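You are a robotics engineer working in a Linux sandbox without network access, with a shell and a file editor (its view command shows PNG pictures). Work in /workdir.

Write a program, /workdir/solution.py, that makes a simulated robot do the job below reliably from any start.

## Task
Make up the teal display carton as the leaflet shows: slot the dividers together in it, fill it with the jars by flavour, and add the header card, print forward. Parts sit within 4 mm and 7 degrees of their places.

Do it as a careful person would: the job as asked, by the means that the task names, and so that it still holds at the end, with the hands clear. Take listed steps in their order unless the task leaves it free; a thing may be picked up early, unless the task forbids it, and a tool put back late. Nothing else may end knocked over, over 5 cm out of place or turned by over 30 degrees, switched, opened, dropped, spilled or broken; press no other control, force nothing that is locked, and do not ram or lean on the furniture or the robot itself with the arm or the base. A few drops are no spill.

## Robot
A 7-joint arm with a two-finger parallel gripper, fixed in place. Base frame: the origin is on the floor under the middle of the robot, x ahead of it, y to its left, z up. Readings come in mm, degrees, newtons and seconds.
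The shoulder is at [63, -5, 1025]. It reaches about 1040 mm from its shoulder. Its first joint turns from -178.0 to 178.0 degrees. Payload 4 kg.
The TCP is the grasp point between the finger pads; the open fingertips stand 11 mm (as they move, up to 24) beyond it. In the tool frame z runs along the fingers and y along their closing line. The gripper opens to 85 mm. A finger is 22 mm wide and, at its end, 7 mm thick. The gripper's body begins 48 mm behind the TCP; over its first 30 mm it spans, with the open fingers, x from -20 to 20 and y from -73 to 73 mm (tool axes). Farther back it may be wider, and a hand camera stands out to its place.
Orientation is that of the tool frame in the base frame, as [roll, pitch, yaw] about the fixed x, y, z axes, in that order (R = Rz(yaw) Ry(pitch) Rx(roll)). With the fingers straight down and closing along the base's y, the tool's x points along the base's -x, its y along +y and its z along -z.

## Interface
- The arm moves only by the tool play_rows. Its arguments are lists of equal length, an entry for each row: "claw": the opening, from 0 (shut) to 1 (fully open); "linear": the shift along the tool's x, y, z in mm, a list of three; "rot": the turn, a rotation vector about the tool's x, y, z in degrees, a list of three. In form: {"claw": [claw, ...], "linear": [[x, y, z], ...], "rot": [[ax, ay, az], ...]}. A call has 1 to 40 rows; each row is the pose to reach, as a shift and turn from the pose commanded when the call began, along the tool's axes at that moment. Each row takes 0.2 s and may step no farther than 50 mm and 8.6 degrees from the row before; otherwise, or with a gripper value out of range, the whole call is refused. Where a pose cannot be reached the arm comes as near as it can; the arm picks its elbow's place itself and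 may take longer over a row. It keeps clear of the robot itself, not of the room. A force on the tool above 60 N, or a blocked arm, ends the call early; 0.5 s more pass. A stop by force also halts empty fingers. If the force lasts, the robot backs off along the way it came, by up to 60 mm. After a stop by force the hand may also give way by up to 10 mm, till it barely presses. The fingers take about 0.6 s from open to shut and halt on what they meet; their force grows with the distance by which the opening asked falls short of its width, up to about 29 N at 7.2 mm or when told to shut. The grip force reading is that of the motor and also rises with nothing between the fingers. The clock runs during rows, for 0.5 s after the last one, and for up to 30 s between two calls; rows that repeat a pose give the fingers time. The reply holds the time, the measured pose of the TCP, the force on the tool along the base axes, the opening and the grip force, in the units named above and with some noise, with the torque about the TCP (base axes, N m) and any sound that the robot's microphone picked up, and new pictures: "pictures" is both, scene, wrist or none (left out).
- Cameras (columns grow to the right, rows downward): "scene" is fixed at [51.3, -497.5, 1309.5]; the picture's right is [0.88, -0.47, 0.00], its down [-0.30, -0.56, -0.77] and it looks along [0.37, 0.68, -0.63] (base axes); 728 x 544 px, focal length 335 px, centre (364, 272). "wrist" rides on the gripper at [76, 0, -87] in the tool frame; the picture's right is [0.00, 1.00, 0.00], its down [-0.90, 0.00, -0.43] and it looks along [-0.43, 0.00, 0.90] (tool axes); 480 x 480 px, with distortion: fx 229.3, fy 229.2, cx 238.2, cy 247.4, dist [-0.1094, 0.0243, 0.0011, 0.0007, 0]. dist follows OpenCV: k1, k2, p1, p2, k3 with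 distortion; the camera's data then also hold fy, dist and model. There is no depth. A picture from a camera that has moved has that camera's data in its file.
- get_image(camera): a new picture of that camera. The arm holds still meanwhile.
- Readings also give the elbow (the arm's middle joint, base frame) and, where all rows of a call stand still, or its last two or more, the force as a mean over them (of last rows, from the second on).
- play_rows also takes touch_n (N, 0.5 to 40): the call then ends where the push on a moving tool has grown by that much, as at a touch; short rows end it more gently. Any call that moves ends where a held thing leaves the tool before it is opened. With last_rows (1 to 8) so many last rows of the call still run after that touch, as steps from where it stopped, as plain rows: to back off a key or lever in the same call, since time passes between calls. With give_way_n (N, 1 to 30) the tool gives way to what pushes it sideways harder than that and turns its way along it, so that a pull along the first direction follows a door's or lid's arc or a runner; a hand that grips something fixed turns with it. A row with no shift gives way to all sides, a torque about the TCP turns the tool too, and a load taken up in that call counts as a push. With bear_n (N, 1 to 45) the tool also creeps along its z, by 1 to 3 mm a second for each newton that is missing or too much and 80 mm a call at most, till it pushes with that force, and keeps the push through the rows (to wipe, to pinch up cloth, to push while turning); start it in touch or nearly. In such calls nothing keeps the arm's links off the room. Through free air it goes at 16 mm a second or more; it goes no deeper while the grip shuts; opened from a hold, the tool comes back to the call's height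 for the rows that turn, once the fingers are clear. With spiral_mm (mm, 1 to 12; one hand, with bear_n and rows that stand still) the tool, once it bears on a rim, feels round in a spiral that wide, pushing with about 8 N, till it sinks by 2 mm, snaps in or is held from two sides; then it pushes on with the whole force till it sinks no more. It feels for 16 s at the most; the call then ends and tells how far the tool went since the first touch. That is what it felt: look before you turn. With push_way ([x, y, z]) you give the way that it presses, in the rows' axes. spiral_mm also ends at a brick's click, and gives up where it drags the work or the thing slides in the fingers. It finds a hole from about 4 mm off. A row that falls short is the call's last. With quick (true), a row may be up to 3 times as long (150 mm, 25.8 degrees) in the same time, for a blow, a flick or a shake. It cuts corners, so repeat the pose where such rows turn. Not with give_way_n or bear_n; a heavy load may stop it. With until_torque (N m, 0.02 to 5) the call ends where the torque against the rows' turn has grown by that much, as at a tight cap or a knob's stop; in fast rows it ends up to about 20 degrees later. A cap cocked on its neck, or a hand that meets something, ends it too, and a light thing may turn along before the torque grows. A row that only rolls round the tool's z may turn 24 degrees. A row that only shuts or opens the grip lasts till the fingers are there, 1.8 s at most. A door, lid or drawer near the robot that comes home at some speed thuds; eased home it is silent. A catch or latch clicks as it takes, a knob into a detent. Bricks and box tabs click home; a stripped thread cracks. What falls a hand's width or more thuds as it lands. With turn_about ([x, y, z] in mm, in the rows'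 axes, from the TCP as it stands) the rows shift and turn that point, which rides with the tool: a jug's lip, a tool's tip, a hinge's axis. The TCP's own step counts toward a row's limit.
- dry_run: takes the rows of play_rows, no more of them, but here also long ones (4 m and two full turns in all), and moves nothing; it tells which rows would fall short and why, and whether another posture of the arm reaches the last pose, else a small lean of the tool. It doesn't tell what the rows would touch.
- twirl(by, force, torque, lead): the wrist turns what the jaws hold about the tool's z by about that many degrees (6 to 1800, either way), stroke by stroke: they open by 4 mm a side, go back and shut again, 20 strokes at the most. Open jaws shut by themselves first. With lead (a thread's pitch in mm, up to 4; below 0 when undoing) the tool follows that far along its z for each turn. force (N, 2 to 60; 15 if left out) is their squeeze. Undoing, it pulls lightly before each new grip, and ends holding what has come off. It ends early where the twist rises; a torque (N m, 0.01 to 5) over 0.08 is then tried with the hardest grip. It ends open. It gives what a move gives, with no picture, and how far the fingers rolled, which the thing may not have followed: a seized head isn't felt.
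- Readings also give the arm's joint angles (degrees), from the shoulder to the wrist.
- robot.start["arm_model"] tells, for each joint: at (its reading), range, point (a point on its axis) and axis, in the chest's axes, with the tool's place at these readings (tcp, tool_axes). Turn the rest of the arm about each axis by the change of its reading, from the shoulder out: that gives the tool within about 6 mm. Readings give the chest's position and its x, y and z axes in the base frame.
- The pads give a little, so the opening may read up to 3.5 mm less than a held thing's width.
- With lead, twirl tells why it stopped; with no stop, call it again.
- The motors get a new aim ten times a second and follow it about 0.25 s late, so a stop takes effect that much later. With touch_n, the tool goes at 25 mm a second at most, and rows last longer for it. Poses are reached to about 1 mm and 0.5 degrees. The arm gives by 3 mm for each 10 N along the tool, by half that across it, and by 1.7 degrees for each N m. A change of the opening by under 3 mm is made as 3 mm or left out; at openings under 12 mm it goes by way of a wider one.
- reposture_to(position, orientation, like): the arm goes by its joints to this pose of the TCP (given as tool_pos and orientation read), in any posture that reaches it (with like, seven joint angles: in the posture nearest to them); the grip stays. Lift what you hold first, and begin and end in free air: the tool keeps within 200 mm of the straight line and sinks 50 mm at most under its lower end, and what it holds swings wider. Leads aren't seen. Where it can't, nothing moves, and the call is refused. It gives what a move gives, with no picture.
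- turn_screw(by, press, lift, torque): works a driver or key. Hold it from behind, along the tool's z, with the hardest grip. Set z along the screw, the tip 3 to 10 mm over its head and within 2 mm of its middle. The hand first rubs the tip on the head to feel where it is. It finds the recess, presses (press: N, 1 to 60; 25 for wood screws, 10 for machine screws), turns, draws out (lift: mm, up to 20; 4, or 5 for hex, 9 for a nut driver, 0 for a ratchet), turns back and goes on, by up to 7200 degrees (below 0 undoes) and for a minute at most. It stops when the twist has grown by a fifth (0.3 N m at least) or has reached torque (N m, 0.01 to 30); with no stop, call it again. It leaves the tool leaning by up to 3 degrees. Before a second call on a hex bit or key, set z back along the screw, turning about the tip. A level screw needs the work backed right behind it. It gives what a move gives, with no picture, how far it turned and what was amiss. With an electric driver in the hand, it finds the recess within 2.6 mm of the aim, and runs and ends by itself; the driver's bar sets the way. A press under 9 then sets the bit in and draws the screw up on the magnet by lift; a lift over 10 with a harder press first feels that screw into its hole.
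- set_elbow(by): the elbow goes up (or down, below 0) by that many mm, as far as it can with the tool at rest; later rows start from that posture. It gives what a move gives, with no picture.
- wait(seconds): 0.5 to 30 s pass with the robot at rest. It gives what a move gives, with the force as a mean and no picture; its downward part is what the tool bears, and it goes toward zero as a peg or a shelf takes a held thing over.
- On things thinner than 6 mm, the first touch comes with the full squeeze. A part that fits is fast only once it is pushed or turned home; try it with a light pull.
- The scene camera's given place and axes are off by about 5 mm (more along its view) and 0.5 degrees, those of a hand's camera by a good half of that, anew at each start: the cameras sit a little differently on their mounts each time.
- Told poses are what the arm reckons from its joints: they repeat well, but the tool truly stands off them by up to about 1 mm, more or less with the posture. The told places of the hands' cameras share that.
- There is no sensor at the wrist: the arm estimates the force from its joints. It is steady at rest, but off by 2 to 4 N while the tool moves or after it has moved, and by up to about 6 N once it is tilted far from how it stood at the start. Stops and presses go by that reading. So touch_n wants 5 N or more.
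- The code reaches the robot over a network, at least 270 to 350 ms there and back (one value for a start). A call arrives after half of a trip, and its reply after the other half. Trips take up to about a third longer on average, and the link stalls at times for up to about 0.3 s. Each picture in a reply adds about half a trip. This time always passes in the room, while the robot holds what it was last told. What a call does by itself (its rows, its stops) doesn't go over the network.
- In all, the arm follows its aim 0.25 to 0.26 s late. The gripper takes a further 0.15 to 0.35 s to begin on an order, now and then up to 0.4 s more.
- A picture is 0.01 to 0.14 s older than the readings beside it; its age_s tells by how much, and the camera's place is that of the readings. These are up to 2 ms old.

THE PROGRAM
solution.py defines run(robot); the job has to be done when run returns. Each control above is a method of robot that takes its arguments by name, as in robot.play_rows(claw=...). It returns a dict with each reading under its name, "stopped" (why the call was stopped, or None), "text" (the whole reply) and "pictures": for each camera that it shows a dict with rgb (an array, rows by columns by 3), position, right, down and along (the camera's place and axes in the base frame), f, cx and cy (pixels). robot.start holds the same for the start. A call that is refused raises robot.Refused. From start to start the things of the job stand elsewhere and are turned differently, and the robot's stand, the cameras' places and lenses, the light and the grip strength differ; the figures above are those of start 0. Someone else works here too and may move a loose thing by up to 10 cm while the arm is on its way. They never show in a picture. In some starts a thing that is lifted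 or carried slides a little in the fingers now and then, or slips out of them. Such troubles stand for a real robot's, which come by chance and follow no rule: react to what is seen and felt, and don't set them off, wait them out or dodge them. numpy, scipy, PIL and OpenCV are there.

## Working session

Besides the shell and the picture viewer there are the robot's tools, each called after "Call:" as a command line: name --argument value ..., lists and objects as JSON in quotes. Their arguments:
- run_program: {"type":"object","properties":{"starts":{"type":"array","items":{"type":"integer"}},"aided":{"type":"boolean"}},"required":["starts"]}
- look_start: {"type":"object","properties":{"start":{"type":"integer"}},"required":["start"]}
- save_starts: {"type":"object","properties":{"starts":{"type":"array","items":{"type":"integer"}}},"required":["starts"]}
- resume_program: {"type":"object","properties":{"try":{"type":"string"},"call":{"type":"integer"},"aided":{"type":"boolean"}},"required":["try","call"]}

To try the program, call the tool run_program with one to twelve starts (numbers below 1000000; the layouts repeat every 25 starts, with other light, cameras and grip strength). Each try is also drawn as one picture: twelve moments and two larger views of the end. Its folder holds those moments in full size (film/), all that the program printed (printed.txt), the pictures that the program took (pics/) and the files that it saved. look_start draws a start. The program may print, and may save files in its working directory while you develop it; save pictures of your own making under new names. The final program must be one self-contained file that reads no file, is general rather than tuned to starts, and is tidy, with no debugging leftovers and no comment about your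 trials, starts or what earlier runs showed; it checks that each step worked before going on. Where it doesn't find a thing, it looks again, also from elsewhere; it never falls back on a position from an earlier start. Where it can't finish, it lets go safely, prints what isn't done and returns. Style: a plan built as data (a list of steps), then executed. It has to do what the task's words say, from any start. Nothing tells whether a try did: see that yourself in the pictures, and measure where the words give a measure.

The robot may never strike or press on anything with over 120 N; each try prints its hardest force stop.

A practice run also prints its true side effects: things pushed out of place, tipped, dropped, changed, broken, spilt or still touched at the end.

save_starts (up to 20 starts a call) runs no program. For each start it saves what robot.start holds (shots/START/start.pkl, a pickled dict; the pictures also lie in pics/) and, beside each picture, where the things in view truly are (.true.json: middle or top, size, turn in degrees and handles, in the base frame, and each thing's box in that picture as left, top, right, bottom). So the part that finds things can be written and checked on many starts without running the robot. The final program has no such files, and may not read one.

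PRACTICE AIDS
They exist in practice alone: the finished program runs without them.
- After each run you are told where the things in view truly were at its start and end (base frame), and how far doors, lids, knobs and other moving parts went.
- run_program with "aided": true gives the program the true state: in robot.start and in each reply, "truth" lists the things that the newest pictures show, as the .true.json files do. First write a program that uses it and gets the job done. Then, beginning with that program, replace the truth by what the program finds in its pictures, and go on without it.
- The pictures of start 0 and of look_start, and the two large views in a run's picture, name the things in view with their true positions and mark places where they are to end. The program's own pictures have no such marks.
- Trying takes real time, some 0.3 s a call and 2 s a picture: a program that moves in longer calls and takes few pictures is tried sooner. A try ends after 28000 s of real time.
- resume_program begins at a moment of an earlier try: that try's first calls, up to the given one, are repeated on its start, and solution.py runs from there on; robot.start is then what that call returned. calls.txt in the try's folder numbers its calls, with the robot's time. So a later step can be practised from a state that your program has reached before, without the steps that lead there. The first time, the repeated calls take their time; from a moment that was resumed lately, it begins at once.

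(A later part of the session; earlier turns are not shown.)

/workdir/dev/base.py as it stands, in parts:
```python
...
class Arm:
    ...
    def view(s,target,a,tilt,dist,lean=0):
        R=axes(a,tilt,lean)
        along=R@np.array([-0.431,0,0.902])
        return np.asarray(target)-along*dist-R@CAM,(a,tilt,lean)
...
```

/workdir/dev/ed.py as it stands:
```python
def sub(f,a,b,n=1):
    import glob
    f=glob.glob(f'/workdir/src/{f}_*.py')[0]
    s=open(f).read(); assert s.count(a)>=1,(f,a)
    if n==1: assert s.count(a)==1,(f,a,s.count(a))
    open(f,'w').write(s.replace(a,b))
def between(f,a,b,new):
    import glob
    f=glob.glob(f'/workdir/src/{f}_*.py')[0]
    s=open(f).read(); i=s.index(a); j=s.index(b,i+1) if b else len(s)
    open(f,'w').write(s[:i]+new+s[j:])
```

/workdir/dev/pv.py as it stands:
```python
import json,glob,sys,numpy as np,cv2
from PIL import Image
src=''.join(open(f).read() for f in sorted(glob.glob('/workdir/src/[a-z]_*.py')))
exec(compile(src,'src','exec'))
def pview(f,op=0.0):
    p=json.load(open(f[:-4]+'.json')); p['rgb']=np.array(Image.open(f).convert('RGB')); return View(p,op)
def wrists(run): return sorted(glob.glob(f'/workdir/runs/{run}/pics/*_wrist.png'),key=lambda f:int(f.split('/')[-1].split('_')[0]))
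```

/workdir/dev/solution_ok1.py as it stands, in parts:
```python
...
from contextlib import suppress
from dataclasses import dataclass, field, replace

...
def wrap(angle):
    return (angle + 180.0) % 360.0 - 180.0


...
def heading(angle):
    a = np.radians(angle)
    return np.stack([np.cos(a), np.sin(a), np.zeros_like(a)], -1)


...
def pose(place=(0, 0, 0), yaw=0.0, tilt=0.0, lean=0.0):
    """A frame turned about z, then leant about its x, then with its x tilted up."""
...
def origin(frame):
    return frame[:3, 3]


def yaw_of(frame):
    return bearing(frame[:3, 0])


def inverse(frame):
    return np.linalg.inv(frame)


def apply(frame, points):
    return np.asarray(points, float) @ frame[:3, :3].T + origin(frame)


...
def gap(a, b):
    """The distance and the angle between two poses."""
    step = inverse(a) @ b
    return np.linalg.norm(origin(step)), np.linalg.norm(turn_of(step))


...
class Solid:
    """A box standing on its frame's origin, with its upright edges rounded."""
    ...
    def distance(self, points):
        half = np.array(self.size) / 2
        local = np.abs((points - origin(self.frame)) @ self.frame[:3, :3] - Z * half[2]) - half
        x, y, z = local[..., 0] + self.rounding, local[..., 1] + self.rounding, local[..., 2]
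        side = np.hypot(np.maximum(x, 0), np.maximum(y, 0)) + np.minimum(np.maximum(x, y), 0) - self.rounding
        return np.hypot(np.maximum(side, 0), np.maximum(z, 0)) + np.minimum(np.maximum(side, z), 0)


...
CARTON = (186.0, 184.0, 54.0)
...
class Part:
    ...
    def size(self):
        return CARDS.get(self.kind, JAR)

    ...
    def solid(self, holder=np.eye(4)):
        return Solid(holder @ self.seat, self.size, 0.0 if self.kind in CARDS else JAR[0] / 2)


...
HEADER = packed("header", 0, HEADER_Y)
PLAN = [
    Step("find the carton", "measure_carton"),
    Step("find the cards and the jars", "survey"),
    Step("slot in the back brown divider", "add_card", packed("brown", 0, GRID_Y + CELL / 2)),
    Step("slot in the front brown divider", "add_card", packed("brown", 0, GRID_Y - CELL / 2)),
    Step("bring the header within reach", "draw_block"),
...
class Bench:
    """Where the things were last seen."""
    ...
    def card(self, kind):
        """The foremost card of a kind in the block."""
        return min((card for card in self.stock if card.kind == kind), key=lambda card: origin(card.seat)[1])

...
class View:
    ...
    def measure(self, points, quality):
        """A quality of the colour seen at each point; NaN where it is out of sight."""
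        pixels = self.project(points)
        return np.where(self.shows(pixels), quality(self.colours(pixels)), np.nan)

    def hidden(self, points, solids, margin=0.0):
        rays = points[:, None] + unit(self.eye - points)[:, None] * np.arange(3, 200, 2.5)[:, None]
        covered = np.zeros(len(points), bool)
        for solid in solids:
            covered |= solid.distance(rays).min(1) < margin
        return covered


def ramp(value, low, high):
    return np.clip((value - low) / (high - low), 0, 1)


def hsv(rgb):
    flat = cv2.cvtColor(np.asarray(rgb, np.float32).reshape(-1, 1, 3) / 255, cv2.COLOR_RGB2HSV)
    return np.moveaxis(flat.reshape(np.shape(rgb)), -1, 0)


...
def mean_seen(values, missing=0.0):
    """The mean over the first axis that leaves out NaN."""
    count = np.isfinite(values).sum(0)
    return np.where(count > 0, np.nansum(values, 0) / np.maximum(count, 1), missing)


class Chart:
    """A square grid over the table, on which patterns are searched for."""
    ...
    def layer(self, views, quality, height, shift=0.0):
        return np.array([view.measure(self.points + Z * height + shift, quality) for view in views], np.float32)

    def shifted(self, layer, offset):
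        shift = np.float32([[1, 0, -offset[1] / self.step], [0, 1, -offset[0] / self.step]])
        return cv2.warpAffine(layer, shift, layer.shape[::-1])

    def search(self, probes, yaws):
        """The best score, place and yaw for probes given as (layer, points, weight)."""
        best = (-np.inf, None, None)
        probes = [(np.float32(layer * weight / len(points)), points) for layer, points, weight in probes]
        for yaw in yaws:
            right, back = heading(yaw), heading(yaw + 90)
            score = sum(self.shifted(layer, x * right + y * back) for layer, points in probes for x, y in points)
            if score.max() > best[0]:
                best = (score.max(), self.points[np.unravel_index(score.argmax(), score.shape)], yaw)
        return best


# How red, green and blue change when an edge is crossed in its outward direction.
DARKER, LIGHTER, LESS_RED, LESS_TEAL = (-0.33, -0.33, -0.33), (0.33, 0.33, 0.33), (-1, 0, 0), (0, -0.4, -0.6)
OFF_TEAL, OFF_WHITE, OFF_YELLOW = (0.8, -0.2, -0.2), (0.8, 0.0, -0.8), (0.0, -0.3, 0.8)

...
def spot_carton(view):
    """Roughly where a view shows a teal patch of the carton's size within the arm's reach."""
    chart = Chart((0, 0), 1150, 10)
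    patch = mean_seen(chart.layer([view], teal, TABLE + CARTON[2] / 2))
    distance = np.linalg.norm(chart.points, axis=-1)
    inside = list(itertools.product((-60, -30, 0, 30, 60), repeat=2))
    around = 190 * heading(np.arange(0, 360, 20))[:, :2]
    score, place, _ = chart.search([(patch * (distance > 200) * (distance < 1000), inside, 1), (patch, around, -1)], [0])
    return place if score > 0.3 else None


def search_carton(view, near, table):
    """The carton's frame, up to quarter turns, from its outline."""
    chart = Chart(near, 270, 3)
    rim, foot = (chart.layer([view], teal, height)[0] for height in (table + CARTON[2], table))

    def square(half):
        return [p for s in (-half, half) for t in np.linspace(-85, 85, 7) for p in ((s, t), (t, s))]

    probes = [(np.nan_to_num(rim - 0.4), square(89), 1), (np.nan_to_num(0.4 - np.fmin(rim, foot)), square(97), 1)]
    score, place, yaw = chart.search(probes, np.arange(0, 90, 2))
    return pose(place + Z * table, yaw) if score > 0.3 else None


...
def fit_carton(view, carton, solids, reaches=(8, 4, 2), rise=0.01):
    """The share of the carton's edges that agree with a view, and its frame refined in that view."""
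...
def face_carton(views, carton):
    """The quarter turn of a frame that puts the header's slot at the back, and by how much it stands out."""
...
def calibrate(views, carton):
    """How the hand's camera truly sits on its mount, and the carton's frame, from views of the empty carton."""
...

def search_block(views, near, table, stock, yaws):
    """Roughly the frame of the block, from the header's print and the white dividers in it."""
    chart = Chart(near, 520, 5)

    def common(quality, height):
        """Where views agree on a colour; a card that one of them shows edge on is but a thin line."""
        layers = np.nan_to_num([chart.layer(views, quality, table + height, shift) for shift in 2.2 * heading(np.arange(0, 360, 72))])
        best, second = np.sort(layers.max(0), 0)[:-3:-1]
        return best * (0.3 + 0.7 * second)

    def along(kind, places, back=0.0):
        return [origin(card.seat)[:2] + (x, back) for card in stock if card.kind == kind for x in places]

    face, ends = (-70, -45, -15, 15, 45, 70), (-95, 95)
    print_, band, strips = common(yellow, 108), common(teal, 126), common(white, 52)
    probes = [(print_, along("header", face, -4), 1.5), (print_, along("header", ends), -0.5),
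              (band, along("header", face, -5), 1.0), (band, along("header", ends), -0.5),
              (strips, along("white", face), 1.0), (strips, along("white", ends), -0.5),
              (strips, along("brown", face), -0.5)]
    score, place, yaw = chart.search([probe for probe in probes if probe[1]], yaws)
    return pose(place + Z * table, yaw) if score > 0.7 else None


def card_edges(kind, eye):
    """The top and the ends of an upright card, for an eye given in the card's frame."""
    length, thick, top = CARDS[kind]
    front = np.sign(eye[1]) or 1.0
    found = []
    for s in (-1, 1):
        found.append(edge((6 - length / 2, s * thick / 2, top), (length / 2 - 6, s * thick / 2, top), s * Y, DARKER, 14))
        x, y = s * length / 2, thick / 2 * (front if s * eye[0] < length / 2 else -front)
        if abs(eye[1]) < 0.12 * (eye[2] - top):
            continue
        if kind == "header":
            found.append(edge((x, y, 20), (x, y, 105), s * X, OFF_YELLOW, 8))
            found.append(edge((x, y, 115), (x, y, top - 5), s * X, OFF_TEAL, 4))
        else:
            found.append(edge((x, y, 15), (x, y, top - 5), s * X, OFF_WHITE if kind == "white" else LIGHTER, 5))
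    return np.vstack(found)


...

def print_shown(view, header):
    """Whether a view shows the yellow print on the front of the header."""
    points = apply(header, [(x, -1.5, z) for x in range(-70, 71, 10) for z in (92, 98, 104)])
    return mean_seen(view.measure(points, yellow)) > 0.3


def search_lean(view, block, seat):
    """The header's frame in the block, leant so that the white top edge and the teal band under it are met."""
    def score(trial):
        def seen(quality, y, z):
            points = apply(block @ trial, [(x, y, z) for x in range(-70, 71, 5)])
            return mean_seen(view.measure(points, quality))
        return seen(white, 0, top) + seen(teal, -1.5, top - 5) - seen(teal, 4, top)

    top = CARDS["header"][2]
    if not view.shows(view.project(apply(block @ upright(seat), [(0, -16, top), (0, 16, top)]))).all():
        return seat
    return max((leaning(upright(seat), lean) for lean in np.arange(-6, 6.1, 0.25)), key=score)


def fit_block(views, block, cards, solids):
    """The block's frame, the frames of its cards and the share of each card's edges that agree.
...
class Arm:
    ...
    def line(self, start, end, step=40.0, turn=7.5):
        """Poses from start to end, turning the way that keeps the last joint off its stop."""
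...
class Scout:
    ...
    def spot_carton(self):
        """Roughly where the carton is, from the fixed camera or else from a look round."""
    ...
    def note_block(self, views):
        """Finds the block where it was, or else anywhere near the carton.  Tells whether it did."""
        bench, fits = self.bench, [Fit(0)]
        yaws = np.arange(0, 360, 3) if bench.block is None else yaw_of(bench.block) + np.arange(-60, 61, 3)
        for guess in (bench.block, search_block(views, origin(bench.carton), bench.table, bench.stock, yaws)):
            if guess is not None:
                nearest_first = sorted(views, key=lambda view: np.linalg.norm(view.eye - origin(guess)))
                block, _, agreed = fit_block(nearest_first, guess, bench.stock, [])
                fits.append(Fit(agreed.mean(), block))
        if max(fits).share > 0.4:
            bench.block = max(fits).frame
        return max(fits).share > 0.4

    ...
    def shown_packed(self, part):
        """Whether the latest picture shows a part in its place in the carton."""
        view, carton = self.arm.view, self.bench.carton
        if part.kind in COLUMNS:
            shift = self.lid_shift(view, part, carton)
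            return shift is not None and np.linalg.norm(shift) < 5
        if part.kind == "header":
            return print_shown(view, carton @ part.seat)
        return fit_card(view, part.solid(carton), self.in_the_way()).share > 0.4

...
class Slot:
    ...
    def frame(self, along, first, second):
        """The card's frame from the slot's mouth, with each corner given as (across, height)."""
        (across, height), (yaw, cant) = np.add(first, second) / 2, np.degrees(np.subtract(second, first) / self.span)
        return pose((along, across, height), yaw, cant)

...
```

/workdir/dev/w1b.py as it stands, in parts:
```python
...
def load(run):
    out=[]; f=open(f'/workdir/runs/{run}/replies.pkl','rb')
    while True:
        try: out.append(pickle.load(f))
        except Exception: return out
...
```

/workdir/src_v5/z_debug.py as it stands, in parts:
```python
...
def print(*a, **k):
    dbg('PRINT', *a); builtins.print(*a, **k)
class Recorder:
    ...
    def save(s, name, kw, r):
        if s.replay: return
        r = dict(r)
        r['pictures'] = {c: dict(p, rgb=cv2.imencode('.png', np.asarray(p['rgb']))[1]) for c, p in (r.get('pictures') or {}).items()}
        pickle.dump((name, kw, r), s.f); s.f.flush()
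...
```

View /tmp/m.png

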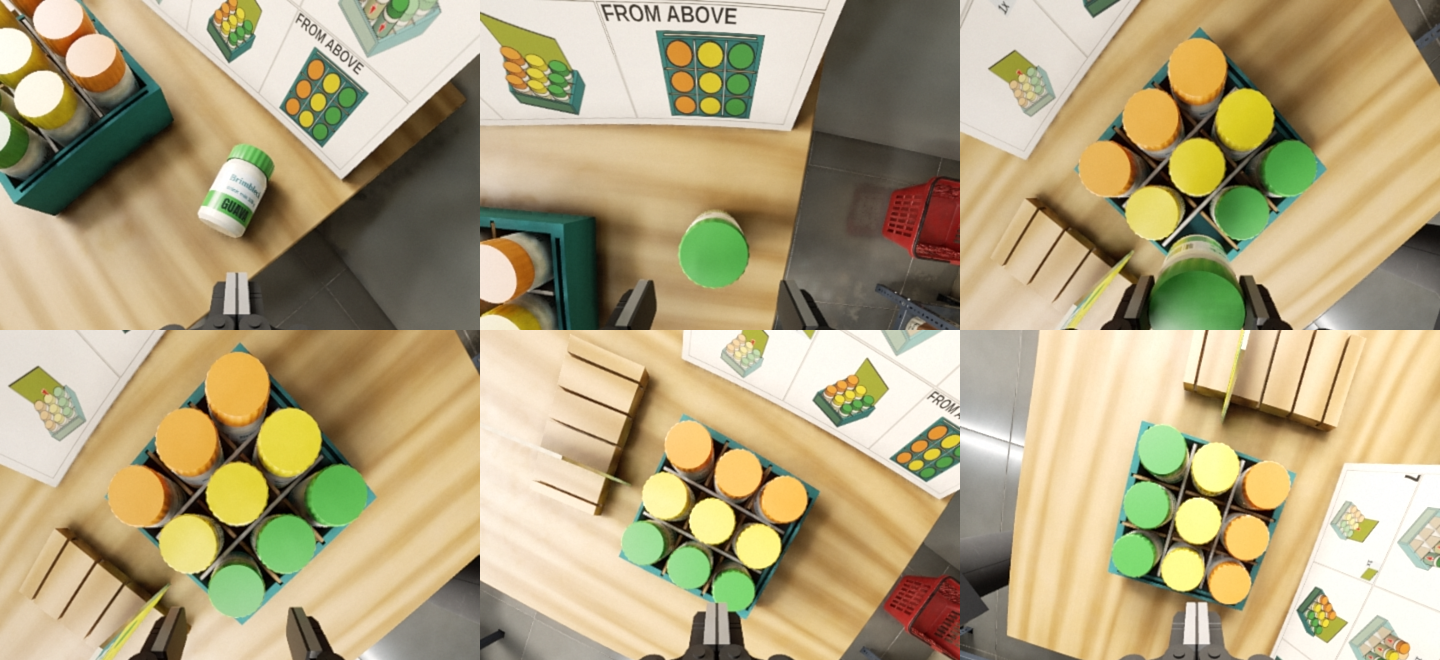

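```bash
cd /workdir && cat > /tmp/a.py <<'E'
exec(open('/workdir/dev/pv.py').read())
fs=[f for f in wrists('032_start404') if int(f.split('/')[-1][:3])>=742]
im=Image.new('RGB',(1440,330))
for k,f in enumerate(fs[:3]): im.paste(Image.open(f).crop((0,0,480,330)),(480*(k%3),330*(k//3)))
im.save('/tmp/m.png')
E
python3 /tmp/a.py
```

```text
(no output)
```

View /tmp/m.png

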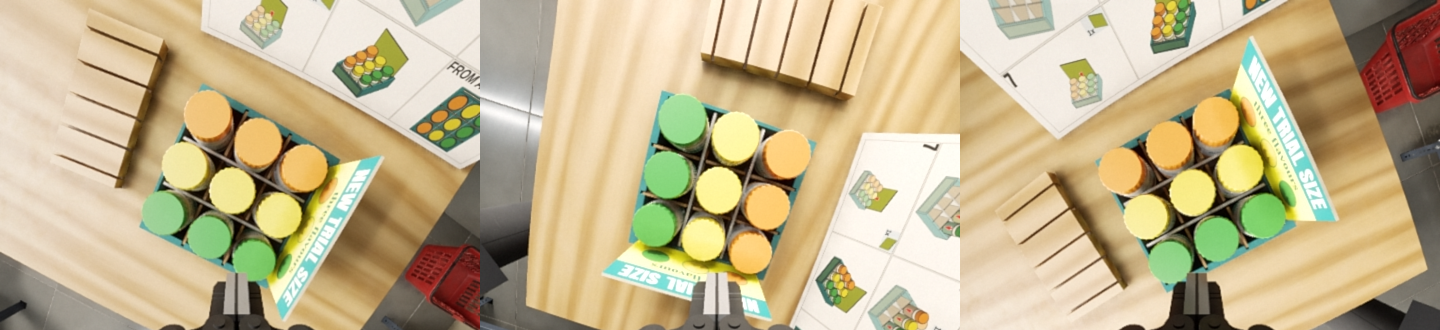

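```bash
cd /workdir && nproc && cat > dev/y1.py <<'E'
exec(open('/workdir/dev/pv.py').read())
from multiprocessing import Pool
cv2.setNumThreads(1)
def truth(s):
    t=json.load(open(f'/workdir/shots/{s%25}/pics/000_scene.true.json'))['things']
    return pose(t[0]['centre'][:2]+[740],t[0]['yaw']), pose(t[2]['centre'][:2]+[740],t[2]['yaw'])
def surveys():
    D={}
    for d in sorted(glob.glob('/workdir/runs/0[1-9]*')):
        run=d.split('/')[-1]; s=int(run.split('start')[1]); fs=wrists(run)[8:17]; keep=[]
        if run<'013': continue
        for f in fs:
            if json.load(open(f[:-4]+'.json'))['position'][2]<1160: break
            keep.append(f)
        if len(keep)>=3: D[s]=keep
    return D
def one(a):
    s,fs=a; V=[pview(f) for f in fs]; carton,block=truth(s); b=Bench(); box=[]
    def srch(self,probes,yaws):
        probes = [(np.float32(layer * weight / len(points)), points) for layer, points, weight in probes]
        t=f=-9; d=np.linalg.norm(self.points[...,:2]-origin(block)[:2],axis=-1)
        for yaw in yaws:
            right, back = heading(yaw), heading(yaw + 90)
            score = sum(self.shifted(layer, x * right + y * back) for layer, points in probes for x, y in points)
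            dy=abs(wrap(yaw-yaw_of(block)))
            if dy<4: t=max(t,score[d<10].max())
            f=max(f,score[(d>50)|(dy>25)].max())
        box.append((t,f)); return 0,None,None
    Chart.search=srch
    for n in (3,len(V)): search_block(V[:n],origin(carton),740,b.stock,np.arange(0,360,3))
    return s,len(V),*np.round(box,2).ravel()
if __name__=='__main__':
    with Pool() as p: R=p.map(one,surveys().items())
    R.sort(key=lambda r:r[2]-r[3]); builtins.print(len(R))
    for r in R[:25]+R[-3:]: builtins.print(*r)
E
time python3 dev/y1.py
```

```text
2
68
401 9 0.72 1.19 0.73 1.77
216 7 1.08 1.1 1.83 1.91
10 8 1.14 1.12 1.36 1.49
124 3 1.18 1.15 1.18 1.15
113 7 1.13 1.09 1.8 1.73
21 3 1.26 1.13 1.26 1.13
24 3 1.35 1.22 1.35 1.22
16 3 1.3 1.13 1.3 1.13
416 3 1.34 1.09 1.34 1.09
103 3 1.99 1.69 1.99 1.69
112 3 2.2 1.88 2.2 1.88
1 3 1.47 1.1 1.47 1.1
13 8 1.72 1.31 2.45 1.88
201 3 1.54 1.12 1.54 1.12
110 3 1.84 1.31 1.84 1.31
102 3 1.98 1.3 1.98 1.3
19 3 2.52 1.81 2.52 1.81
315 3 2.61 1.87 2.61 1.87
308 3 2.53 1.79 2.53 1.79
2 3 2.32 1.53 2.32 1.53
306 3 2.6 1.81 2.6 1.81
0 3 2.67 1.88 2.67 1.88
9 3 2.57 1.77 2.57 1.77
400 3 2.75 1.94 2.75 1.94
311 3 2.68 1.87 2.68 1.87
121 3 2.52 1.47 2.52 1.47
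18 3 2.57 1.48 2.57 1.48
312 3 3.13 1.99 3.13 1.99
real	1m33.143s
user	2m40.618s
sys	0m2.633s
```

```bash
cd /workdir && cat > dev/y2.py <<'E'
exec(open('/workdir/dev/y1.py').read().split('def one(')[0])
from copy import copy
def vol(chart,probes,yaws):
    probes=[(np.float32(l*w/len(p)),p) for l,p,w in probes]
    return np.array([sum(chart.shifted(l,x*heading(yaw)+y*heading(yaw+90)) for l,p in probes for x,y in p) for yaw in yaws])
def one(a):
    s,fs=a; views=[pview(f) for f in fs[:3]]; carton,block=truth(s); stock=Bench().stock; table=740
    chart=Chart(origin(carton),450,5); yaws=np.arange(0,360,3.)
    def layers(views,quality,height): return np.nan_to_num([chart.layer(views, quality, table + height, shift) for shift in 2.2 * heading(np.arange(0, 360, 72))]).max(0)
    def common(quality,height,views=views):
        best, second = np.sort(layers(views,quality,height), 0)[:-3:-1]
        return best * (0.3 + 0.7 * second)
    def along(kind, places, back=0.0):
        return [origin(card.seat)[:2] + (x, back) for card in stock if card.kind in kind for x in places]
    face, ends = (-70, -45, -15, 15, 45, 70), (-95, 95)
    print_, band, strips = common(yellow, 108), common(teal, 126), common(white, 52)
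    C={}
    C['old']=vol(chart,[(print_, along("header", face, -4), 1.5), (print_, along("header", ends), -0.5),
              (band, along("header", face, -5), 1.0), (band, along("header", ends), -0.5),
              (strips, along("white", face), 1.0), (strips, along("white", ends), -0.5),
              (strips, along("brown", face), -0.5)],yaws)
    R=[]
    for v in views:
        v=copy(v); v.rgb=cv2.morphologyEx(v.rgb,cv2.MORPH_TOPHAT,np.ones((5,5))); R.append(v)
    for name,q in (('rb',lambda c:ramp(c[...,2],8,30)),('rm',lambda c:ramp(c.mean(-1),8,30))):
        lo,hi=common(q,56,R),common(q,156,R)
        C[name]=vol(chart,[(lo,along('brown white',face),2),(lo,along('brown white',face[::2],-14)+along('brown white',face[1::2],14),-1.5)],yaws)
    d=np.linalg.norm(chart.points[...,:2]-origin(block)[:2],axis=-1); dy=abs(wrap(yaws-yaw_of(block)))[:,None,None]
    T=(d<10)&(dy<4); F=(d>15)|(dy>8); free=Solid(carton,CARTON).distance(chart.points+Z*760)>40
    out=[]
    for S,m in ((C['old'],F),(C['old'],F&free),(C['rb'],F&free),(C['rm'],F&free),(C['old']+C['rb'],F&free),(C['old']+C['rm'],F&free),(C['old']+C['rm'],((d>50)|(dy>25))&free)):
        out+=[f'{S[T].max():.2f}/{S[m].max():.2f}']
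    return s,*out
if __name__=='__main__':
    D=surveys()
    with Pool() as p: R=p.map(one,[(s,D[s]) for s in (401,216,10,124,113,21,24,16,416,103,112,1,13,201,110,102,19,315,308,404)])
    for r in R: builtins.print(*r)
E
time python3 dev/y2.py
```

```text
401 0.72/1.19 0.72/1.19 1.07/1.21 1.05/1.15 1.71/1.59 1.69/1.59 1.69/1.48
216 1.08/1.10 1.08/1.09 1.25/1.24 1.28/1.28 2.32/2.04 2.36/2.07 2.36/1.69
10 1.14/1.12 1.14/1.06 1.02/1.21 1.01/1.22 2.13/1.97 2.11/2.01 2.11/1.73
124 1.18/1.15 1.18/1.13 1.10/1.22 1.09/1.21 2.19/2.17 2.19/2.18 2.19/1.60
113 1.13/1.09 1.13/1.03 1.07/1.15 1.11/1.20 2.07/1.80 2.16/1.91 2.16/1.77
21 1.26/1.13 1.26/1.12 1.00/1.18 1.08/1.26 2.18/2.18 2.26/2.23 2.26/1.66
24 1.35/1.22 1.35/1.18 0.95/0.99 1.01/1.08 2.14/2.09 2.16/2.17 2.16/1.51
16 1.30/1.13 1.30/1.11 1.28/1.29 1.29/1.29 2.54/2.16 2.54/2.18 2.54/1.84
416 1.34/1.26 1.34/1.26 1.01/1.02 0.99/1.03 2.35/2.01 2.33/2.02 2.33/1.60
103 1.99/1.72 1.99/1.72 1.59/1.60 1.63/1.64 3.52/2.92 3.56/2.96 3.56/2.58
112 2.20/2.66 2.20/2.66 1.59/1.66 1.58/1.66 3.79/3.58 3.78/3.60 3.78/2.36
1 1.47/1.34 1.47/1.34 1.25/1.35 1.30/1.40 2.66/2.35 2.72/2.38 2.72/1.96
13 1.72/1.38 1.72/1.38 1.22/1.27 1.20/1.30 2.84/2.24 2.84/2.28 2.84/1.96
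201 1.54/1.26 1.54/1.26 1.26/1.27 1.29/1.34 2.79/2.39 2.83/2.45 2.83/1.94
110 1.84/1.76 1.84/1.76 1.05/1.08 1.03/1.16 2.88/2.64 2.85/2.69 2.85/2.26
102 1.98/1.67 1.98/1.67 1.22/1.21 1.26/1.28 2.97/2.76 2.99/2.81 2.99/2.00
19 2.52/2.27 2.52/2.27 1.42/1.54 1.49/1.59 3.88/3.14 3.93/3.15 3.93/2.47
315 2.61/2.34 2.61/2.34 1.56/1.49 1.59/1.53 4.04/3.08 4.07/3.13 4.07/2.35
308 2.53/2.15 2.53/2.15 1.46/1.53 1.48/1.54 3.88/3.55 3.87/3.50 3.87/2.34
404 2.68/2.25 2.68/2.25 0.92/1.00 0.99/1.12 3.50/2.96 3.59/2.98 3.59/2.18
real	0m31.639s
user	0m55.503s
sys	0m1.345s
```

```bash
cd /workdir/dev && cat > /tmp/e.py <<'E'
import sys; sys.path.insert(0,'/workdir/dev')
from ed import *
between('c','    def search(self, probes, yaws):','\n\n# How red, green','''    def search(self, probes, yaws, count=1):
        """The best distinct matches, as (score, place, yaw), for probes given as (layer, points, weight)."""
        probes = [(np.float32(layer * weight / len(points)), points) for layer, points, weight in probes]
        scores = np.array([sum(self.shifted(layer, x * right + y * back) for layer, points in probes for x, y in points)
                           for right, back in heading(np.add.outer(yaws, (0, 90)))])
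        peaks = np.argwhere(scores == maximum_filter(scores, 5))
        return [(scores[k, i, j], self.points[i, j], yaws[k]) for k, i, j in peaks[np.argsort(-scores[tuple(peaks.T)])[:count]]]
''')
sub('c','score, place, _ = chart.search([(patch * (distance > 200) * (distance < 1000), inside, 1), (patch, around, -1)], [0])',
 'score, place, _ = chart.search([(patch * (distance > 200) * (distance < 1000), inside, 1), (patch, around, -1)], [0])[0]')
sub('c','score, place, yaw = chart.search(probes, np.arange(0, 90, 2))','score, place, yaw = chart.search(probes, np.arange(0, 90, 2))[0]')
sub('c','''    def hidden(self, points, solids, margin=0.0):''','''    def thin_lines(self):
        """The view with only what is thin and lighter than its surroundings left in it."""
        lines = copy(self)
        lines.rgb = cv2.morphologyEx(self.rgb, cv2.MORPH_TOPHAT, np.ones((5, 5), np.uint8))
        return lines

    def hidden(self, points, solids, margin=0.0):''')
sub('a','from dataclasses','from copy import copy\nfrom dataclasses')
between('c','def search_block(','def card_edges(','''def search_block(views, near, table, stock, yaws):
    """The likeliest frames of the block, from the header's print, the white dividers and the cut edges on top."""
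    chart = Chart(near, 520, 5)

    def common(seen, quality, height):
        """Where views agree on a colour; a card that one of them shows edge on is but a thin line."""
        layers = np.nan_to_num([chart.layer(seen, quality, table + height, shift) for shift in 2.2 * heading(np.arange(0, 360, 72))])
        best, second = np.sort(layers.max(0), 0)[:-3:-1]
        return best * (0.3 + 0.7 * second)

    def along(kinds, places, back=0.0):
        return [origin(card.seat)[:2] + (x, back) for card in stock if card.kind in kinds for x in places]

    face, ends, dividers = (-70, -45, -15, 15, 45, 70), (-95, 95), ["brown", "white"]
    print_, band, strips = common(views, yellow, 108), common(views, teal, 126), common(views, white, 52)
    tops = common([view.thin_lines() for view in views], lambda rgb: ramp(rgb.mean(-1), 8, 30), 56)
    probes = [(print_, along(["header"], face, -4), 1.5), (print_, along(["header"], ends), -0.5),
              (band, along(["header"], face, -5), 1.0), (band, along(["header"], ends), -0.5),
              (strips, along(["white"], face), 1.0), (strips, along(["white"], ends), -0.5),
              (strips, along(["brown"], face), -0.5), (tops, along(dividers, face), 2.0),
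              (tops, along(dividers, face[::2], -14) + along(dividers, face[1::2], 14), -1.5)]
    matches = chart.search([probe for probe in probes if probe[1]], yaws, 8)
    return [pose(place + Z * table, yaw) for score, place, yaw in matches if score > max(0.7, matches[0][0] - 0.7)]


''')
sub('f','''        for guess in (bench.block, search_block(views, origin(bench.carton), bench.table, bench.stock, yaws)):''',
'''        for guess in (bench.block, *search_block(views, origin(bench.carton), bench.table, bench.stock, yaws)):''')
E
python3 /tmp/e.py; cat > y3.py <<'E'
exec(open('/workdir/dev/y1.py').read().split('def one(')[0])
def one(a):
    s,fs=a; views=[pview(f) for f in fs[:3]]; carton,block=truth(s); stock=Bench().stock; t=time.process_time(); out=[]
    for g in search_block(views,origin(carton),740,stock,np.arange(0,360,3)):
        nf=sorted(views, key=lambda view: np.linalg.norm(view.eye - origin(g)))
        bl,_,ag=fit_block(nf,g,stock,[]); d=inverse(block)@bl; out.append((ag.mean(),ag.min(),*origin(d)[:2],yaw_of(d)))
    b=max(out); false=[o for o in out if abs(o[3])>15 or abs(o[4])>8]
    return b[0],s,len(out),out.index(b),np.round(b,2),np.round(max(false,default=(0,)),2),round(time.process_time()-t,1)
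if __name__=='__main__':
    with Pool() as p: R=p.map(one,surveys().items())
    R.sort(key=lambda r:r[0])
    for k,r in enumerate(R):
        if k<12 or abs(r[4][2])>7 or abs(r[4][3])>7 or r[5][0]>0.35: builtins.print(*r[1:])
E
time python3 y3.py
```

```text
219 1 0 [ 0.41  0.26 -1.43 -1.54 -0.13] [0] 3.2
20 1 0 [ 0.44  0.22 -2.18  0.27  0.1 ] [0] 3.1
313 1 0 [ 0.47  0.4  -6.82 -2.08 -0.11] [0] 2.9
11 1 0 [ 0.47  0.36 -5.73 -0.81 -0.01] [0] 2.8
124 4 0 [ 0.48  0.33 -2.46  2.77  0.52] [  0.33   0.04  15.01 -37.86   0.26] 4.5
10 5 0 [ 0.49  0.42  0.11 -1.45 -0.12] [  0.32   0.11   1.64  39.78 179.64] 5.6
308 1 0 [ 0.5   0.33 -7.16 -0.24 -0.37] [0] 3.3
19 1 0 [ 0.52  0.38 -0.26 -6.2  -0.4 ] [0] 3.1
416 2 0 [ 0.55  0.46 -0.55 -5.36  0.46] [0] 3.9
407 1 0 [ 0.56  0.51  0.02 -3.92  0.49] [0] 3.2
13 2 0 [ 0.57  0.49 -0.35 -2.18  0.7 ] [0] 3.7
310 2 0 [ 0.57  0.46 -6.02 -1.29 -0.39] [0] 3.5
401 8 0 [ 0.66  0.54 -0.37 -3.91  0.31] [ 0.46  0.08 -0.2  36.92  0.34] 8.2
21 3 0 [ 0.66  0.45 -4.52  1.51  0.05] [  0.44   0.18  -5.54  43.22 179.97] 4.0
113 5 0 [ 0.66  0.53 -1.2  -1.2   0.4 ] [   0.44    0.12   -1.95   39.34 -179.46] 5.4
216 3 0 [ 0.68  0.45 -0.67 -2.17 -0.33] [  0.47   0.17   1.55  38.5  179.69] 4.0
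16 2 0 [ 0.72  0.51 -4.14  2.79 -0.32] [  0.41   0.12  -0.75  43.68 179.49] 3.8
419 1 0 [ 0.73  0.6  -0.92 -7.72  0.21] [0] 3.0
112 1 0 [0.76 0.66 2.02 9.21 0.47] [0] 2.8
real	1m55.243s
user	3m35.858s
sys	0m1.433s
```

```bash
cd /workdir/dev && cat > y4.py <<'E'
exec(open('/workdir/dev/y1.py').read().split('def one(')[0])
def warmth(rgb): return (rgb[...,0]-rgb[...,2])/(rgb.max(-1)+5)
def one(run):
    s=int(run.split('start')[1]); fs=wrists(run); c0,_=truth(s); v=pview(fs[-1])
    f=search_carton(v,origin(c0)*(1,1,0),740)
    if f is None: return [(run,'nocarton')]
    f=f@pose(yaw=90*round((yaw_of(c0)-yaw_of(f))/90)); H=fit_carton(v,f,[p.part.solid(f) for p in PLAN if p.part and p.part.size[2]>54]).frame@HEADER.seat
    out=[]
    for k,fn in enumerate(fs[::-1][:30]):
        v=pview(fn); e=apply(inverse(H),v.eye)
        band,pr=(mean_seen(v.measure(apply(H,[(x,-1.5,z) for x in range(-70,71,5) for z in zs]),warmth),np.nan) for zs in ((120,130,140),(92,98,104)))
        out.append((run,k,e[1],band,pr))
    return out
if __name__=='__main__':
    runs=[d.split('/')[-2] for d in sorted(glob.glob('/workdir/runs/*/printed.txt')) if 'is made up' in open(d).read()]+['032_start404']
    with Pool() as p: R=sum(p.map(one,runs),[])
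    builtins.print([r for r in R if len(r)==2]); R=[r for r in R if len(r)>2]
    A=np.array([r[1:] for r in R]); ok=np.isfinite(A).all(1)
    P=A[ok&(A[:,0]==0)]; N=A[ok&(A[:,0]>8)]
    for n,M in (('present',P),('absent',N),('absent front',N[N[:,1]<-30])):
        builtins.print(n,len(M)); builtins.print(np.percentile(np.c_[M[:,1:],M[:,3]-M[:,2]],[0,2,10,50,90,98,100],axis=0).T)
    builtins.print([r for r in R if r[1]>8 and r[3]<-0.03 and r[4]>0.1][:10])
E
time python3 y4.py
```

```text
[('019_start108', 'nocarton'), ('019_start109', 'nocarton'), ('019_start110', 'nocarton')]
present 61
[[-174.27 -167.44 -140.96 -103.51  -77.96  -64.69  -62.09]
 [  -0.24   -0.21   -0.16    0.06    0.46    0.51    0.64]
 [  -0.07   -0.06    0.03    0.52    0.81    0.82    0.84]
 [  -0.17   -0.11   -0.06    0.1     0.93    1.      1.02]]
absent 834
[[-433.25 -268.53 -153.82  -96.57  -31.3    75.14  175.17]
 [  -0.54   -0.25   -0.04    0.16    0.48    0.55    0.84]
 [  -0.62   -0.44   -0.05    0.21    0.49    0.53    0.58]
 [  -0.94   -0.67   -0.18    0.01    0.22    0.36    0.95]]
absent front 753
[[-433.25 -283.24 -156.16 -101.9   -47.62  -38.46  -31.06]
 [  -0.15   -0.07   -0.02    0.16    0.48    0.54    0.58]
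 [  -0.55   -0.19   -0.02    0.22    0.49    0.53    0.58]
 [  -0.94   -0.61   -0.16    0.01    0.23    0.36    0.54]]
[('014_start5', 9, np.float64(-130.58930829630503), array(-0.07), array(0.47)), ('014_start5', 13, np.float64(-135.07617856040963), array(-0.03), array(0.48)), ('019_start17', 15, np.float64(-109.27841641579386), array(-0.04), array(0.24)), ('019_start17', 23, np.float64(-110.01740603748766), array(-0.04), array(0.21)), ('019_start17', 25, np.float64(-96.83795347732985), array(-0.04), array(0.19)), ('019_start17', 26, np.float64(-97.16840685170587), array(-0.06), array(0.26)), ('027_start207', 23, np.float64(31.698271680806698), array(-0.39), array(0.56)), ('027_start216', 11, np.float64(-152.966842636171), array(-0.04), array(0.1)), ('028_start313', 11, np.float64(-103.48767211802453), array(-0.07), array(0.28)), ('028_start313', 12, np.float64(-103.50398494956471), array(-0.06), array(0.37))]
real	0m21.229s
user	0m38.913s
sys	0m0.759s
```

```bash
cd /workdir/dev && python3 - <<'E'
s=open('y4.py').read()
a=s.index("    f=search_carton"); b=s.index("    out=[]")
s=s[:a]+'''    import os,re
    if run=='032_start404': H=pose((631,-166,740),137)@HEADER.seat
    elif not os.path.exists(f'/workdir/runs/{run}/log.txt'): return []
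    else:
        l=[l for l in open(f'/workdir/runs/{run}/log.txt') if l.startswith(('note_carton','sight_carton'))]
        if not l or '<' not in l[-1]: return []
        w=list(map(float,re.split('[ |]',l[-1].split('<')[1].split('>')[0]))); H=pose(w[:3],w[3])@HEADER.seat
'''+s[b:]
open('y4.py','w').write(s)
E
python3 y4.py
```

```text
[]
present 42
[[-118.21 -118.05 -103.69  -86.41  -67.65   18.84   31.57]
 [  -0.29   -0.27   -0.23   -0.1     0.36    0.48    0.49]
 [   0.21    0.22    0.41    0.7     0.8     0.82    0.85]
 [   0.03    0.05    0.13    0.79    0.98    1.01    1.09]]
absent 587
[[-400.78 -266.59 -113.81  -84.73    0.89   96.85  160.68]
 [  -0.53   -0.37   -0.04    0.29    0.48    0.56    0.83]
 [  -0.69   -0.51   -0.13    0.36    0.5     0.56    0.61]
 [  -1.01   -0.7    -0.19    0.03    0.28    0.39    0.81]]
absent front 485
[[-400.78 -290.27 -127.86  -87.82  -46.33  -39.95  -31.09]
 [  -0.14   -0.06    0.02    0.31    0.48    0.56    0.6 ]
 [  -0.59   -0.27    0.07    0.39    0.51    0.57    0.61]
 [  -1.01   -0.7    -0.13    0.05    0.29    0.37    0.55]]
[('014_start5', 19, np.float64(53.979944993912454), array(-0.32), array(0.49)), ('014_start5', 25, np.float64(-162.75376683514418), array(-0.06), array(0.3)), ('014_start8', 22, np.float64(52.71443271251019), array(-0.29), array(0.14)), ('017_start23', 17, np.float64(-107.96290813671504), array(-0.06), array(0.22)), ('017_start23', 21, np.float64(-103.99207833958695), array(-0.05), array(0.22)), ('019_start113', 18, np.float64(-103.31818497764664), array(-0.04), array(0.21)), ('019_start17', 15, np.float64(-106.84421918127026), array(-0.04), array(0.28)), ('019_start17', 23, np.float64(-108.46732817145556), array(-0.05), array(0.25)), ('019_start17', 25, np.float64(-95.5497414764476), array(-0.05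), array(0.23)), ('019_start17', 26, np.float64(-95.87634263846377), array(-0.05), array(0.3))]
```

```bash
cd /workdir/dev && cat >> y4.py <<'E'
    bad=[r for r in R if r[1]==0 and not r[3]<-0.03]
    for r in bad: builtins.print(r[0],np.round(r[2:],2),wrists(r[0])[-1][-14:],open(f'/workdir/runs/{r[0]}/calls.txt').readlines()[-1].strip())
    im=Image.new('RGB',(1440,660))
    for k,r in enumerate(bad[-6:]): im.paste(Image.open(wrists(r[0])[-1]).crop((0,0,480,330)),(480*(k%3),330*(k//3)))
    im.save('/tmp/m.png')
E
python3 y4.py | tail -n +18
```

```text
012_start12 [-86.29  -0.02   0.8 ] /222_wrist.png 180 559.2 s play_rows
013_start3 [16.05  0.37  0.4 ] /226_wrist.png 181 665.9 s play_rows
014_start14 [-86.37   0.46   0.7 ] /213_wrist.png 171 617.6 s play_rows
014_start5 [31.57  0.4   0.46] /237_wrist.png 194 701.7 s play_rows
014_start6 [-85.53   0.49   0.56] /241_wrist.png 195 727.9 s play_rows
014_start8 [-17.86   0.29   0.43] /237_wrist.png 193 700.8 s play_rows
017_start19 [-90.35   0.16   0.76] /224_wrist.png 180 706.9 s play_rows
017_start22 [-113.71    0.13    0.74] /234_wrist.png 189 739.4 s play_rows
017_start6 [-84.64   0.12   0.59] /229_wrist.png 184 734.3 s play_rows
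019_start106 [-85.36   0.21   0.57] /226_wrist.png 181 720.3 s play_rows
019_start108 [-85.53  -0.02   0.8 ] /245_wrist.png 200 784.6 s play_rows
019_start110 [-85.53  -0.02   0.62] /246_wrist.png 199 832.8 s play_rows
019_start112 [-67.63   0.48   0.64] /223_wrist.png 178 705.3 s play_rows
027_start202 [-80.68  -0.01   0.66] /268_wrist.png 221 983.4 s play_rows
027_start203 [-87.13   0.16   0.74] /245_wrist.png 201 855.2 s play_rows
027_start214 [-67.78   0.09   0.43] /230_wrist.png 186 800.8 s play_rows
027_start224 [-66.42   0.14   0.4 ] /231_wrist.png 187 811.0 s play_rows
029_start308 [-118.02    0.14    0.21] /090_wrist.png 62 303.7 s play_rows
029_start318 [-118.21    0.11    0.24] /075_wrist.png 52 249.0 s play_rows
```

View /tmp/m.png

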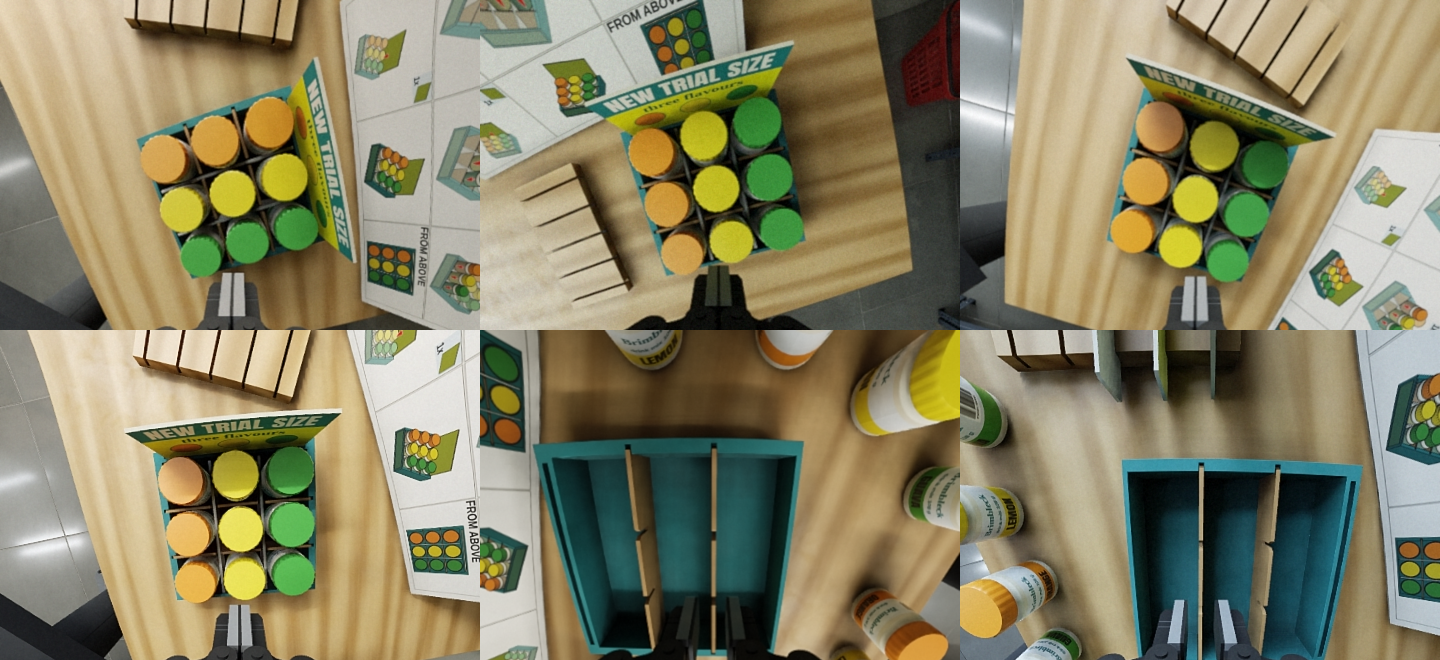

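```bash
cd /workdir/dev && cat > /tmp/e.py <<'E'
import sys; sys.path.insert(0,'/workdir/dev')
from ed import *
between('c','def print_shown(','def search_lean(','''def print_share(view, header):
    """How much of the header's print a view shows: a teal band over yellow, however pale or dim the light makes them."""
    def share(lean, heights, low, high):
        def tinged(rgb):
            hue, saturation, _ = hsv(rgb)
            return (low < hue) & (hue < high) & (saturation > 0.1)

        points = [(x, -1.5, z) for x in range(-75, 76, 5) for z in heights]
        return mean_seen(view.measure(apply(header @ pose(lean=lean), points), tinged))

    return max(min(share(lean, range(115, 146, 5), 100, 215), share(lean, (92, 98, 104), 44, 85)) for lean in (-3, -1, 1, 3))


''')
sub('f','return print_shown(view, carton @ part.seat)','dbg(\'print_share\', print_share(view, carton @ part.seat))  #dbg\n            return print_share(view, carton @ part.seat) > 0.2')
s=open('y4.py').read()
a=s.index("        band,pr="); b=s.index("        out.append")
s=s[:a]+"        band=pr=float(print_share(v,H))\n"+s[b:]
s=s[:s.index("    builtins.print([r for r in R if r[1]>8")]+'''    builtins.print([r[:4] for r in R if r[1]>8 and r[3]>0.15][:12])
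    builtins.print([(r[0],round(r[2]),round(r[3],2)) for r in R if r[1]==0 and (r[3]<0.4 or '404' in r[0])])
'''
open('y4.py','w').write(s)
E
python3 /tmp/e.py; python3 y4.py
```

```text
[]
present 42
[[-118.21 -118.05 -103.69  -86.41  -67.65   18.84   31.57]
 [   0.      0.01    0.28    0.61    0.76    0.81    0.83]
 [   0.      0.01    0.28    0.61    0.76    0.81    0.83]
 [   0.      0.      0.      0.      0.      0.      0.  ]]
absent 874
[[-508.58 -353.56 -267.59  -98.2     1.43  120.54  261.51]
 [   0.      0.      0.      0.      0.16    0.36    0.67]
 [   0.      0.      0.      0.      0.16    0.36    0.67]
 [   0.      0.      0.      0.      0.      0.      0.  ]]
absent front 736
[[-508.58 -360.96 -285.62 -107.39  -50.32  -40.36  -31.09]
 [   0.      0.      0.      0.      0.11    0.28    0.63]
 [   0.      0.      0.      0.      0.11    0.28    0.63]
 [   0.      0.      0.      0.      0.      0.      0.  ]]
[('013_start3', 9, np.float64(-33.75773355879937), 0.22897196261682243), ('013_start3', 11, np.float64(-60.6661771958336), 0.2903225806451613), ('013_start3', 13, np.float64(-19.2931797804074), 0.25806451612903225), ('013_start3', 17, np.float64(22.383029517709474), 0.17307692307692307), ('013_start3', 19, np.float64(38.2798374491324), 0.21505376344086022), ('013_start3', 23, np.float64(72.64590865665377), 0.3333333333333333), ('013_start3', 25, np.float64(93.51163576997067), 0.3918918918918919), ('013_start3', 26, np.float64(25.763238341315514), 0.3181818181818182), ('013_start3', 27, np.float64(72.62698133679737), 0.20430107526881722), ('013_start3', 28, np.float64(58.14429234534657), 0.20689655172413793), ('014_start11', 9, np.float64(-109.42517106389664), 0.19858156028368795), ('014_start11', 11, np.float64(-109.3308440954105), 0.22330097087378642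)]
[('013_start3', 16, 0.25), ('014_start5', 32, 0.28), ('014_start6', -86, 0.0), ('014_start8', -18, 0.29), ('027_start214', -68, 0.35), ('027_start224', -66, 0.29), ('029_start308', -118, 0.01), ('029_start318', -118, 0.16), ('032_start404', -110, 0.58)]
```

```bash
cd /workdir/dev && cat > /tmp/e.py <<'E'
import sys; sys.path.insert(0,'/workdir/dev')
from ed import *
sub('c','''    return max(min(share(lean''','''    if apply(inverse(header), view.eye)[1] > -30:
        return 0.0
    return max(min(share(lean''')
E
python3 /tmp/e.py; cat > y5.py <<'E'
exec(open('/workdir/dev/y1.py').read().split('def one(')[0])
def one(run):
    s=int(run.split('start')[1]); fs=wrists(run); c0,_=truth(s); V=[pview(f) for f in fs[2:8]]
    box=[]; old=Chart.search
    def srch(self,*a):
        r=old(self,*a); box.append(r[0][0]); return r
    Chart.search=srch
    sc=pview(f'/workdir/runs/{run}/pics/000_scene.png',None); near=spot_carton(sc)
    f=search_carton(V[0],origin(c0)*(1,1,0),740); Chart.search=old
    if f is None: return s,box[0],0,box[1],0,0,0,0,0
    fit=fit_carton(V[0],f,[],rise=5.)
    carton,lead=face_carton(V[1:],calibrate(V,fit.frame)[1]); cor,carton,ag=calibrate(V,carton)
    return s,box[0],np.linalg.norm((near-origin(c0))[:2]) if near is not None else -1,box[1],fit.share,lead,ag[1:].min(),ag[1:].mean(),gap(carton,c0)[0]
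if __name__=='__main__':
    runs={int(d.split('start')[1]):d.split('/')[-1] for d in sorted(glob.glob('/workdir/runs/0*')) if d.split('/')[-1]>sys.argv[1]}
    with Pool() as p: A=np.array(p.map(one,runs.values()))
    builtins.print('start spot spoterr search fit lead agmin agmean err',len(A)); builtins.print(np.percentile(A,[0,3,10,50,100],axis=0))
    builtins.print(A[(A[:,1]<0.36)|(A[:,2]>100)|(A[:,3]<0.45)|(A[:,4]<0.6)|(A[:,5]<0.3)|(A[:,6]<0.6)|(A[:,8]>3)])
E
time python3 y5.py 013
```

```text
start spot spoterr search fit lead agmin agmean err 76
[[  0.     0.86   4.47   0.65   0.44   0.27   0.75   0.84   0.32]
 [  2.25   0.94   5.21   0.68   0.47   0.39   0.79   0.87   0.35]
 [  7.5    0.96   7.71   0.8    0.49   0.6    0.82   0.88   0.51]
 [117.     1.    20.     0.9    0.59   0.75   0.87   0.93   1.05]
 [423.     1.    66.31   0.99   0.84   0.93   0.96   0.98   2.76]]
[[  4.     0.96   8.6    0.87   0.57   0.62   0.89   0.92   0.73]
 [  5.     1.    24.04   0.98   0.48   0.77   0.92   0.94   0.78]
 [ 10.     1.    37.64   0.93   0.6    0.39   0.8    0.87   1.19]
 [ 11.     1.    12.53   0.9    0.59   0.74   0.86   0.93   1.11]
 [ 14.     1.     4.47   0.9    0.57   0.93   0.87   0.92   0.69]
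 [  2.     1.    18.03   0.84   0.55   0.7    0.83   0.92   0.75]
 [  8.     1.     8.49   0.98   0.59   0.79   0.87   0.95   1.15]
 [ 16.     0.99  23.85   0.93   0.59   0.76   0.96   0.98   1.41]
 [ 21.     1.     7.81   0.9    0.55   0.72   0.82   0.84   1.43]
 [ 24.     1.    10.     0.9    0.52   0.87   0.75   0.87   1.2 ]
 [101.     1.    24.17   0.84   0.49   0.64   0.92   0.98   0.6 ]
 [102.     1.    33.54   0.92   0.55   0.73   0.86   0.93   0.38]
 [104.     0.86  17.72   0.9    0.48   0.73   0.88   0.92   0.34]
 [105.     1.     7.62   0.99   0.47   0.41   0.88   0.93   2.07]
 [108.     1.    14.56   0.83   0.44   0.53   0.8    0.88   0.65]
 [109.     0.95  20.     0.65   0.47   0.63   0.87   0.93   0.58]
 [110.     1.    31.58   0.81   0.57   0.41   0.82   0.91   0.65]
 [111.     0.96  11.7    0.87   0.53   0.73   0.91   0.94   2.45]
 [112.     0.98  23.09   0.83   0.58   0.92   0.8    0.88   1.3 ]
 [121.     1.    48.8    0.75   0.55   0.72   0.89   0.94   0.63]
 [124.     0.97  20.     0.88   0.55   0.89   0.87   0.92   1.31]
 [201.     0.98  21.54   0.91   0.58   0.75   0.92   0.98   1.08]
 [202.     0.96  18.03   0.93   0.53   0.77   0.84   0.91   0.32]
 [204.     0.96   5.83   0.9    0.59   0.38   0.82   0.92   0.81]
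 [205.     1.    18.38   0.92   0.47   0.75   0.82   0.91   0.97]
 [214.     1.    31.62   0.96   0.52   0.85   0.86   0.92   1.  ]
 [216.     0.97  12.21   0.97   0.59   0.75   0.94   0.95   1.09]
 [219.     0.96  16.28   0.86   0.51   0.59   0.82   0.89   1.12]
 [224.     1.    40.     0.66   0.51   0.92   0.83   0.88   0.44]
 [308.     1.    15.23   0.98   0.52   0.79   0.9    0.96   1.07]
 [310.     1.    66.31   0.96   0.59   0.4    0.82   0.91   0.6 ]
 [311.     1.     6.08   0.95   0.6    0.73   0.88   0.96   1.15]
 [312.     1.     7.28   0.9    0.54   0.9    0.87   0.94   0.95]
 [313.     0.96   8.06   0.85   0.56   0.74   0.89   0.97   0.52]
 [317.     0.99   8.06   0.89   0.57   0.8    0.84   0.91   0.32]
 [400.     1.     9.22   0.87   0.55   0.65   0.89   0.93   1.08]
 [401.     1.    31.05   0.69   0.52   0.71   0.79   0.89   1.32]
 [404.     1.    48.1    0.68   0.49   0.27   0.79   0.88   1.2 ]
 [405.     1.    27.89   0.93   0.48   0.75   0.89   0.93   1.01]
 [419.     0.96  43.42   0.8    0.59   0.69   0.91   0.96   0.89]
 [421.     1.    25.32   0.8    0.53   0.72   0.91   0.94   1.04]]
real	0m44.818s
user	1m24.263s
sys	0m0.848s
```

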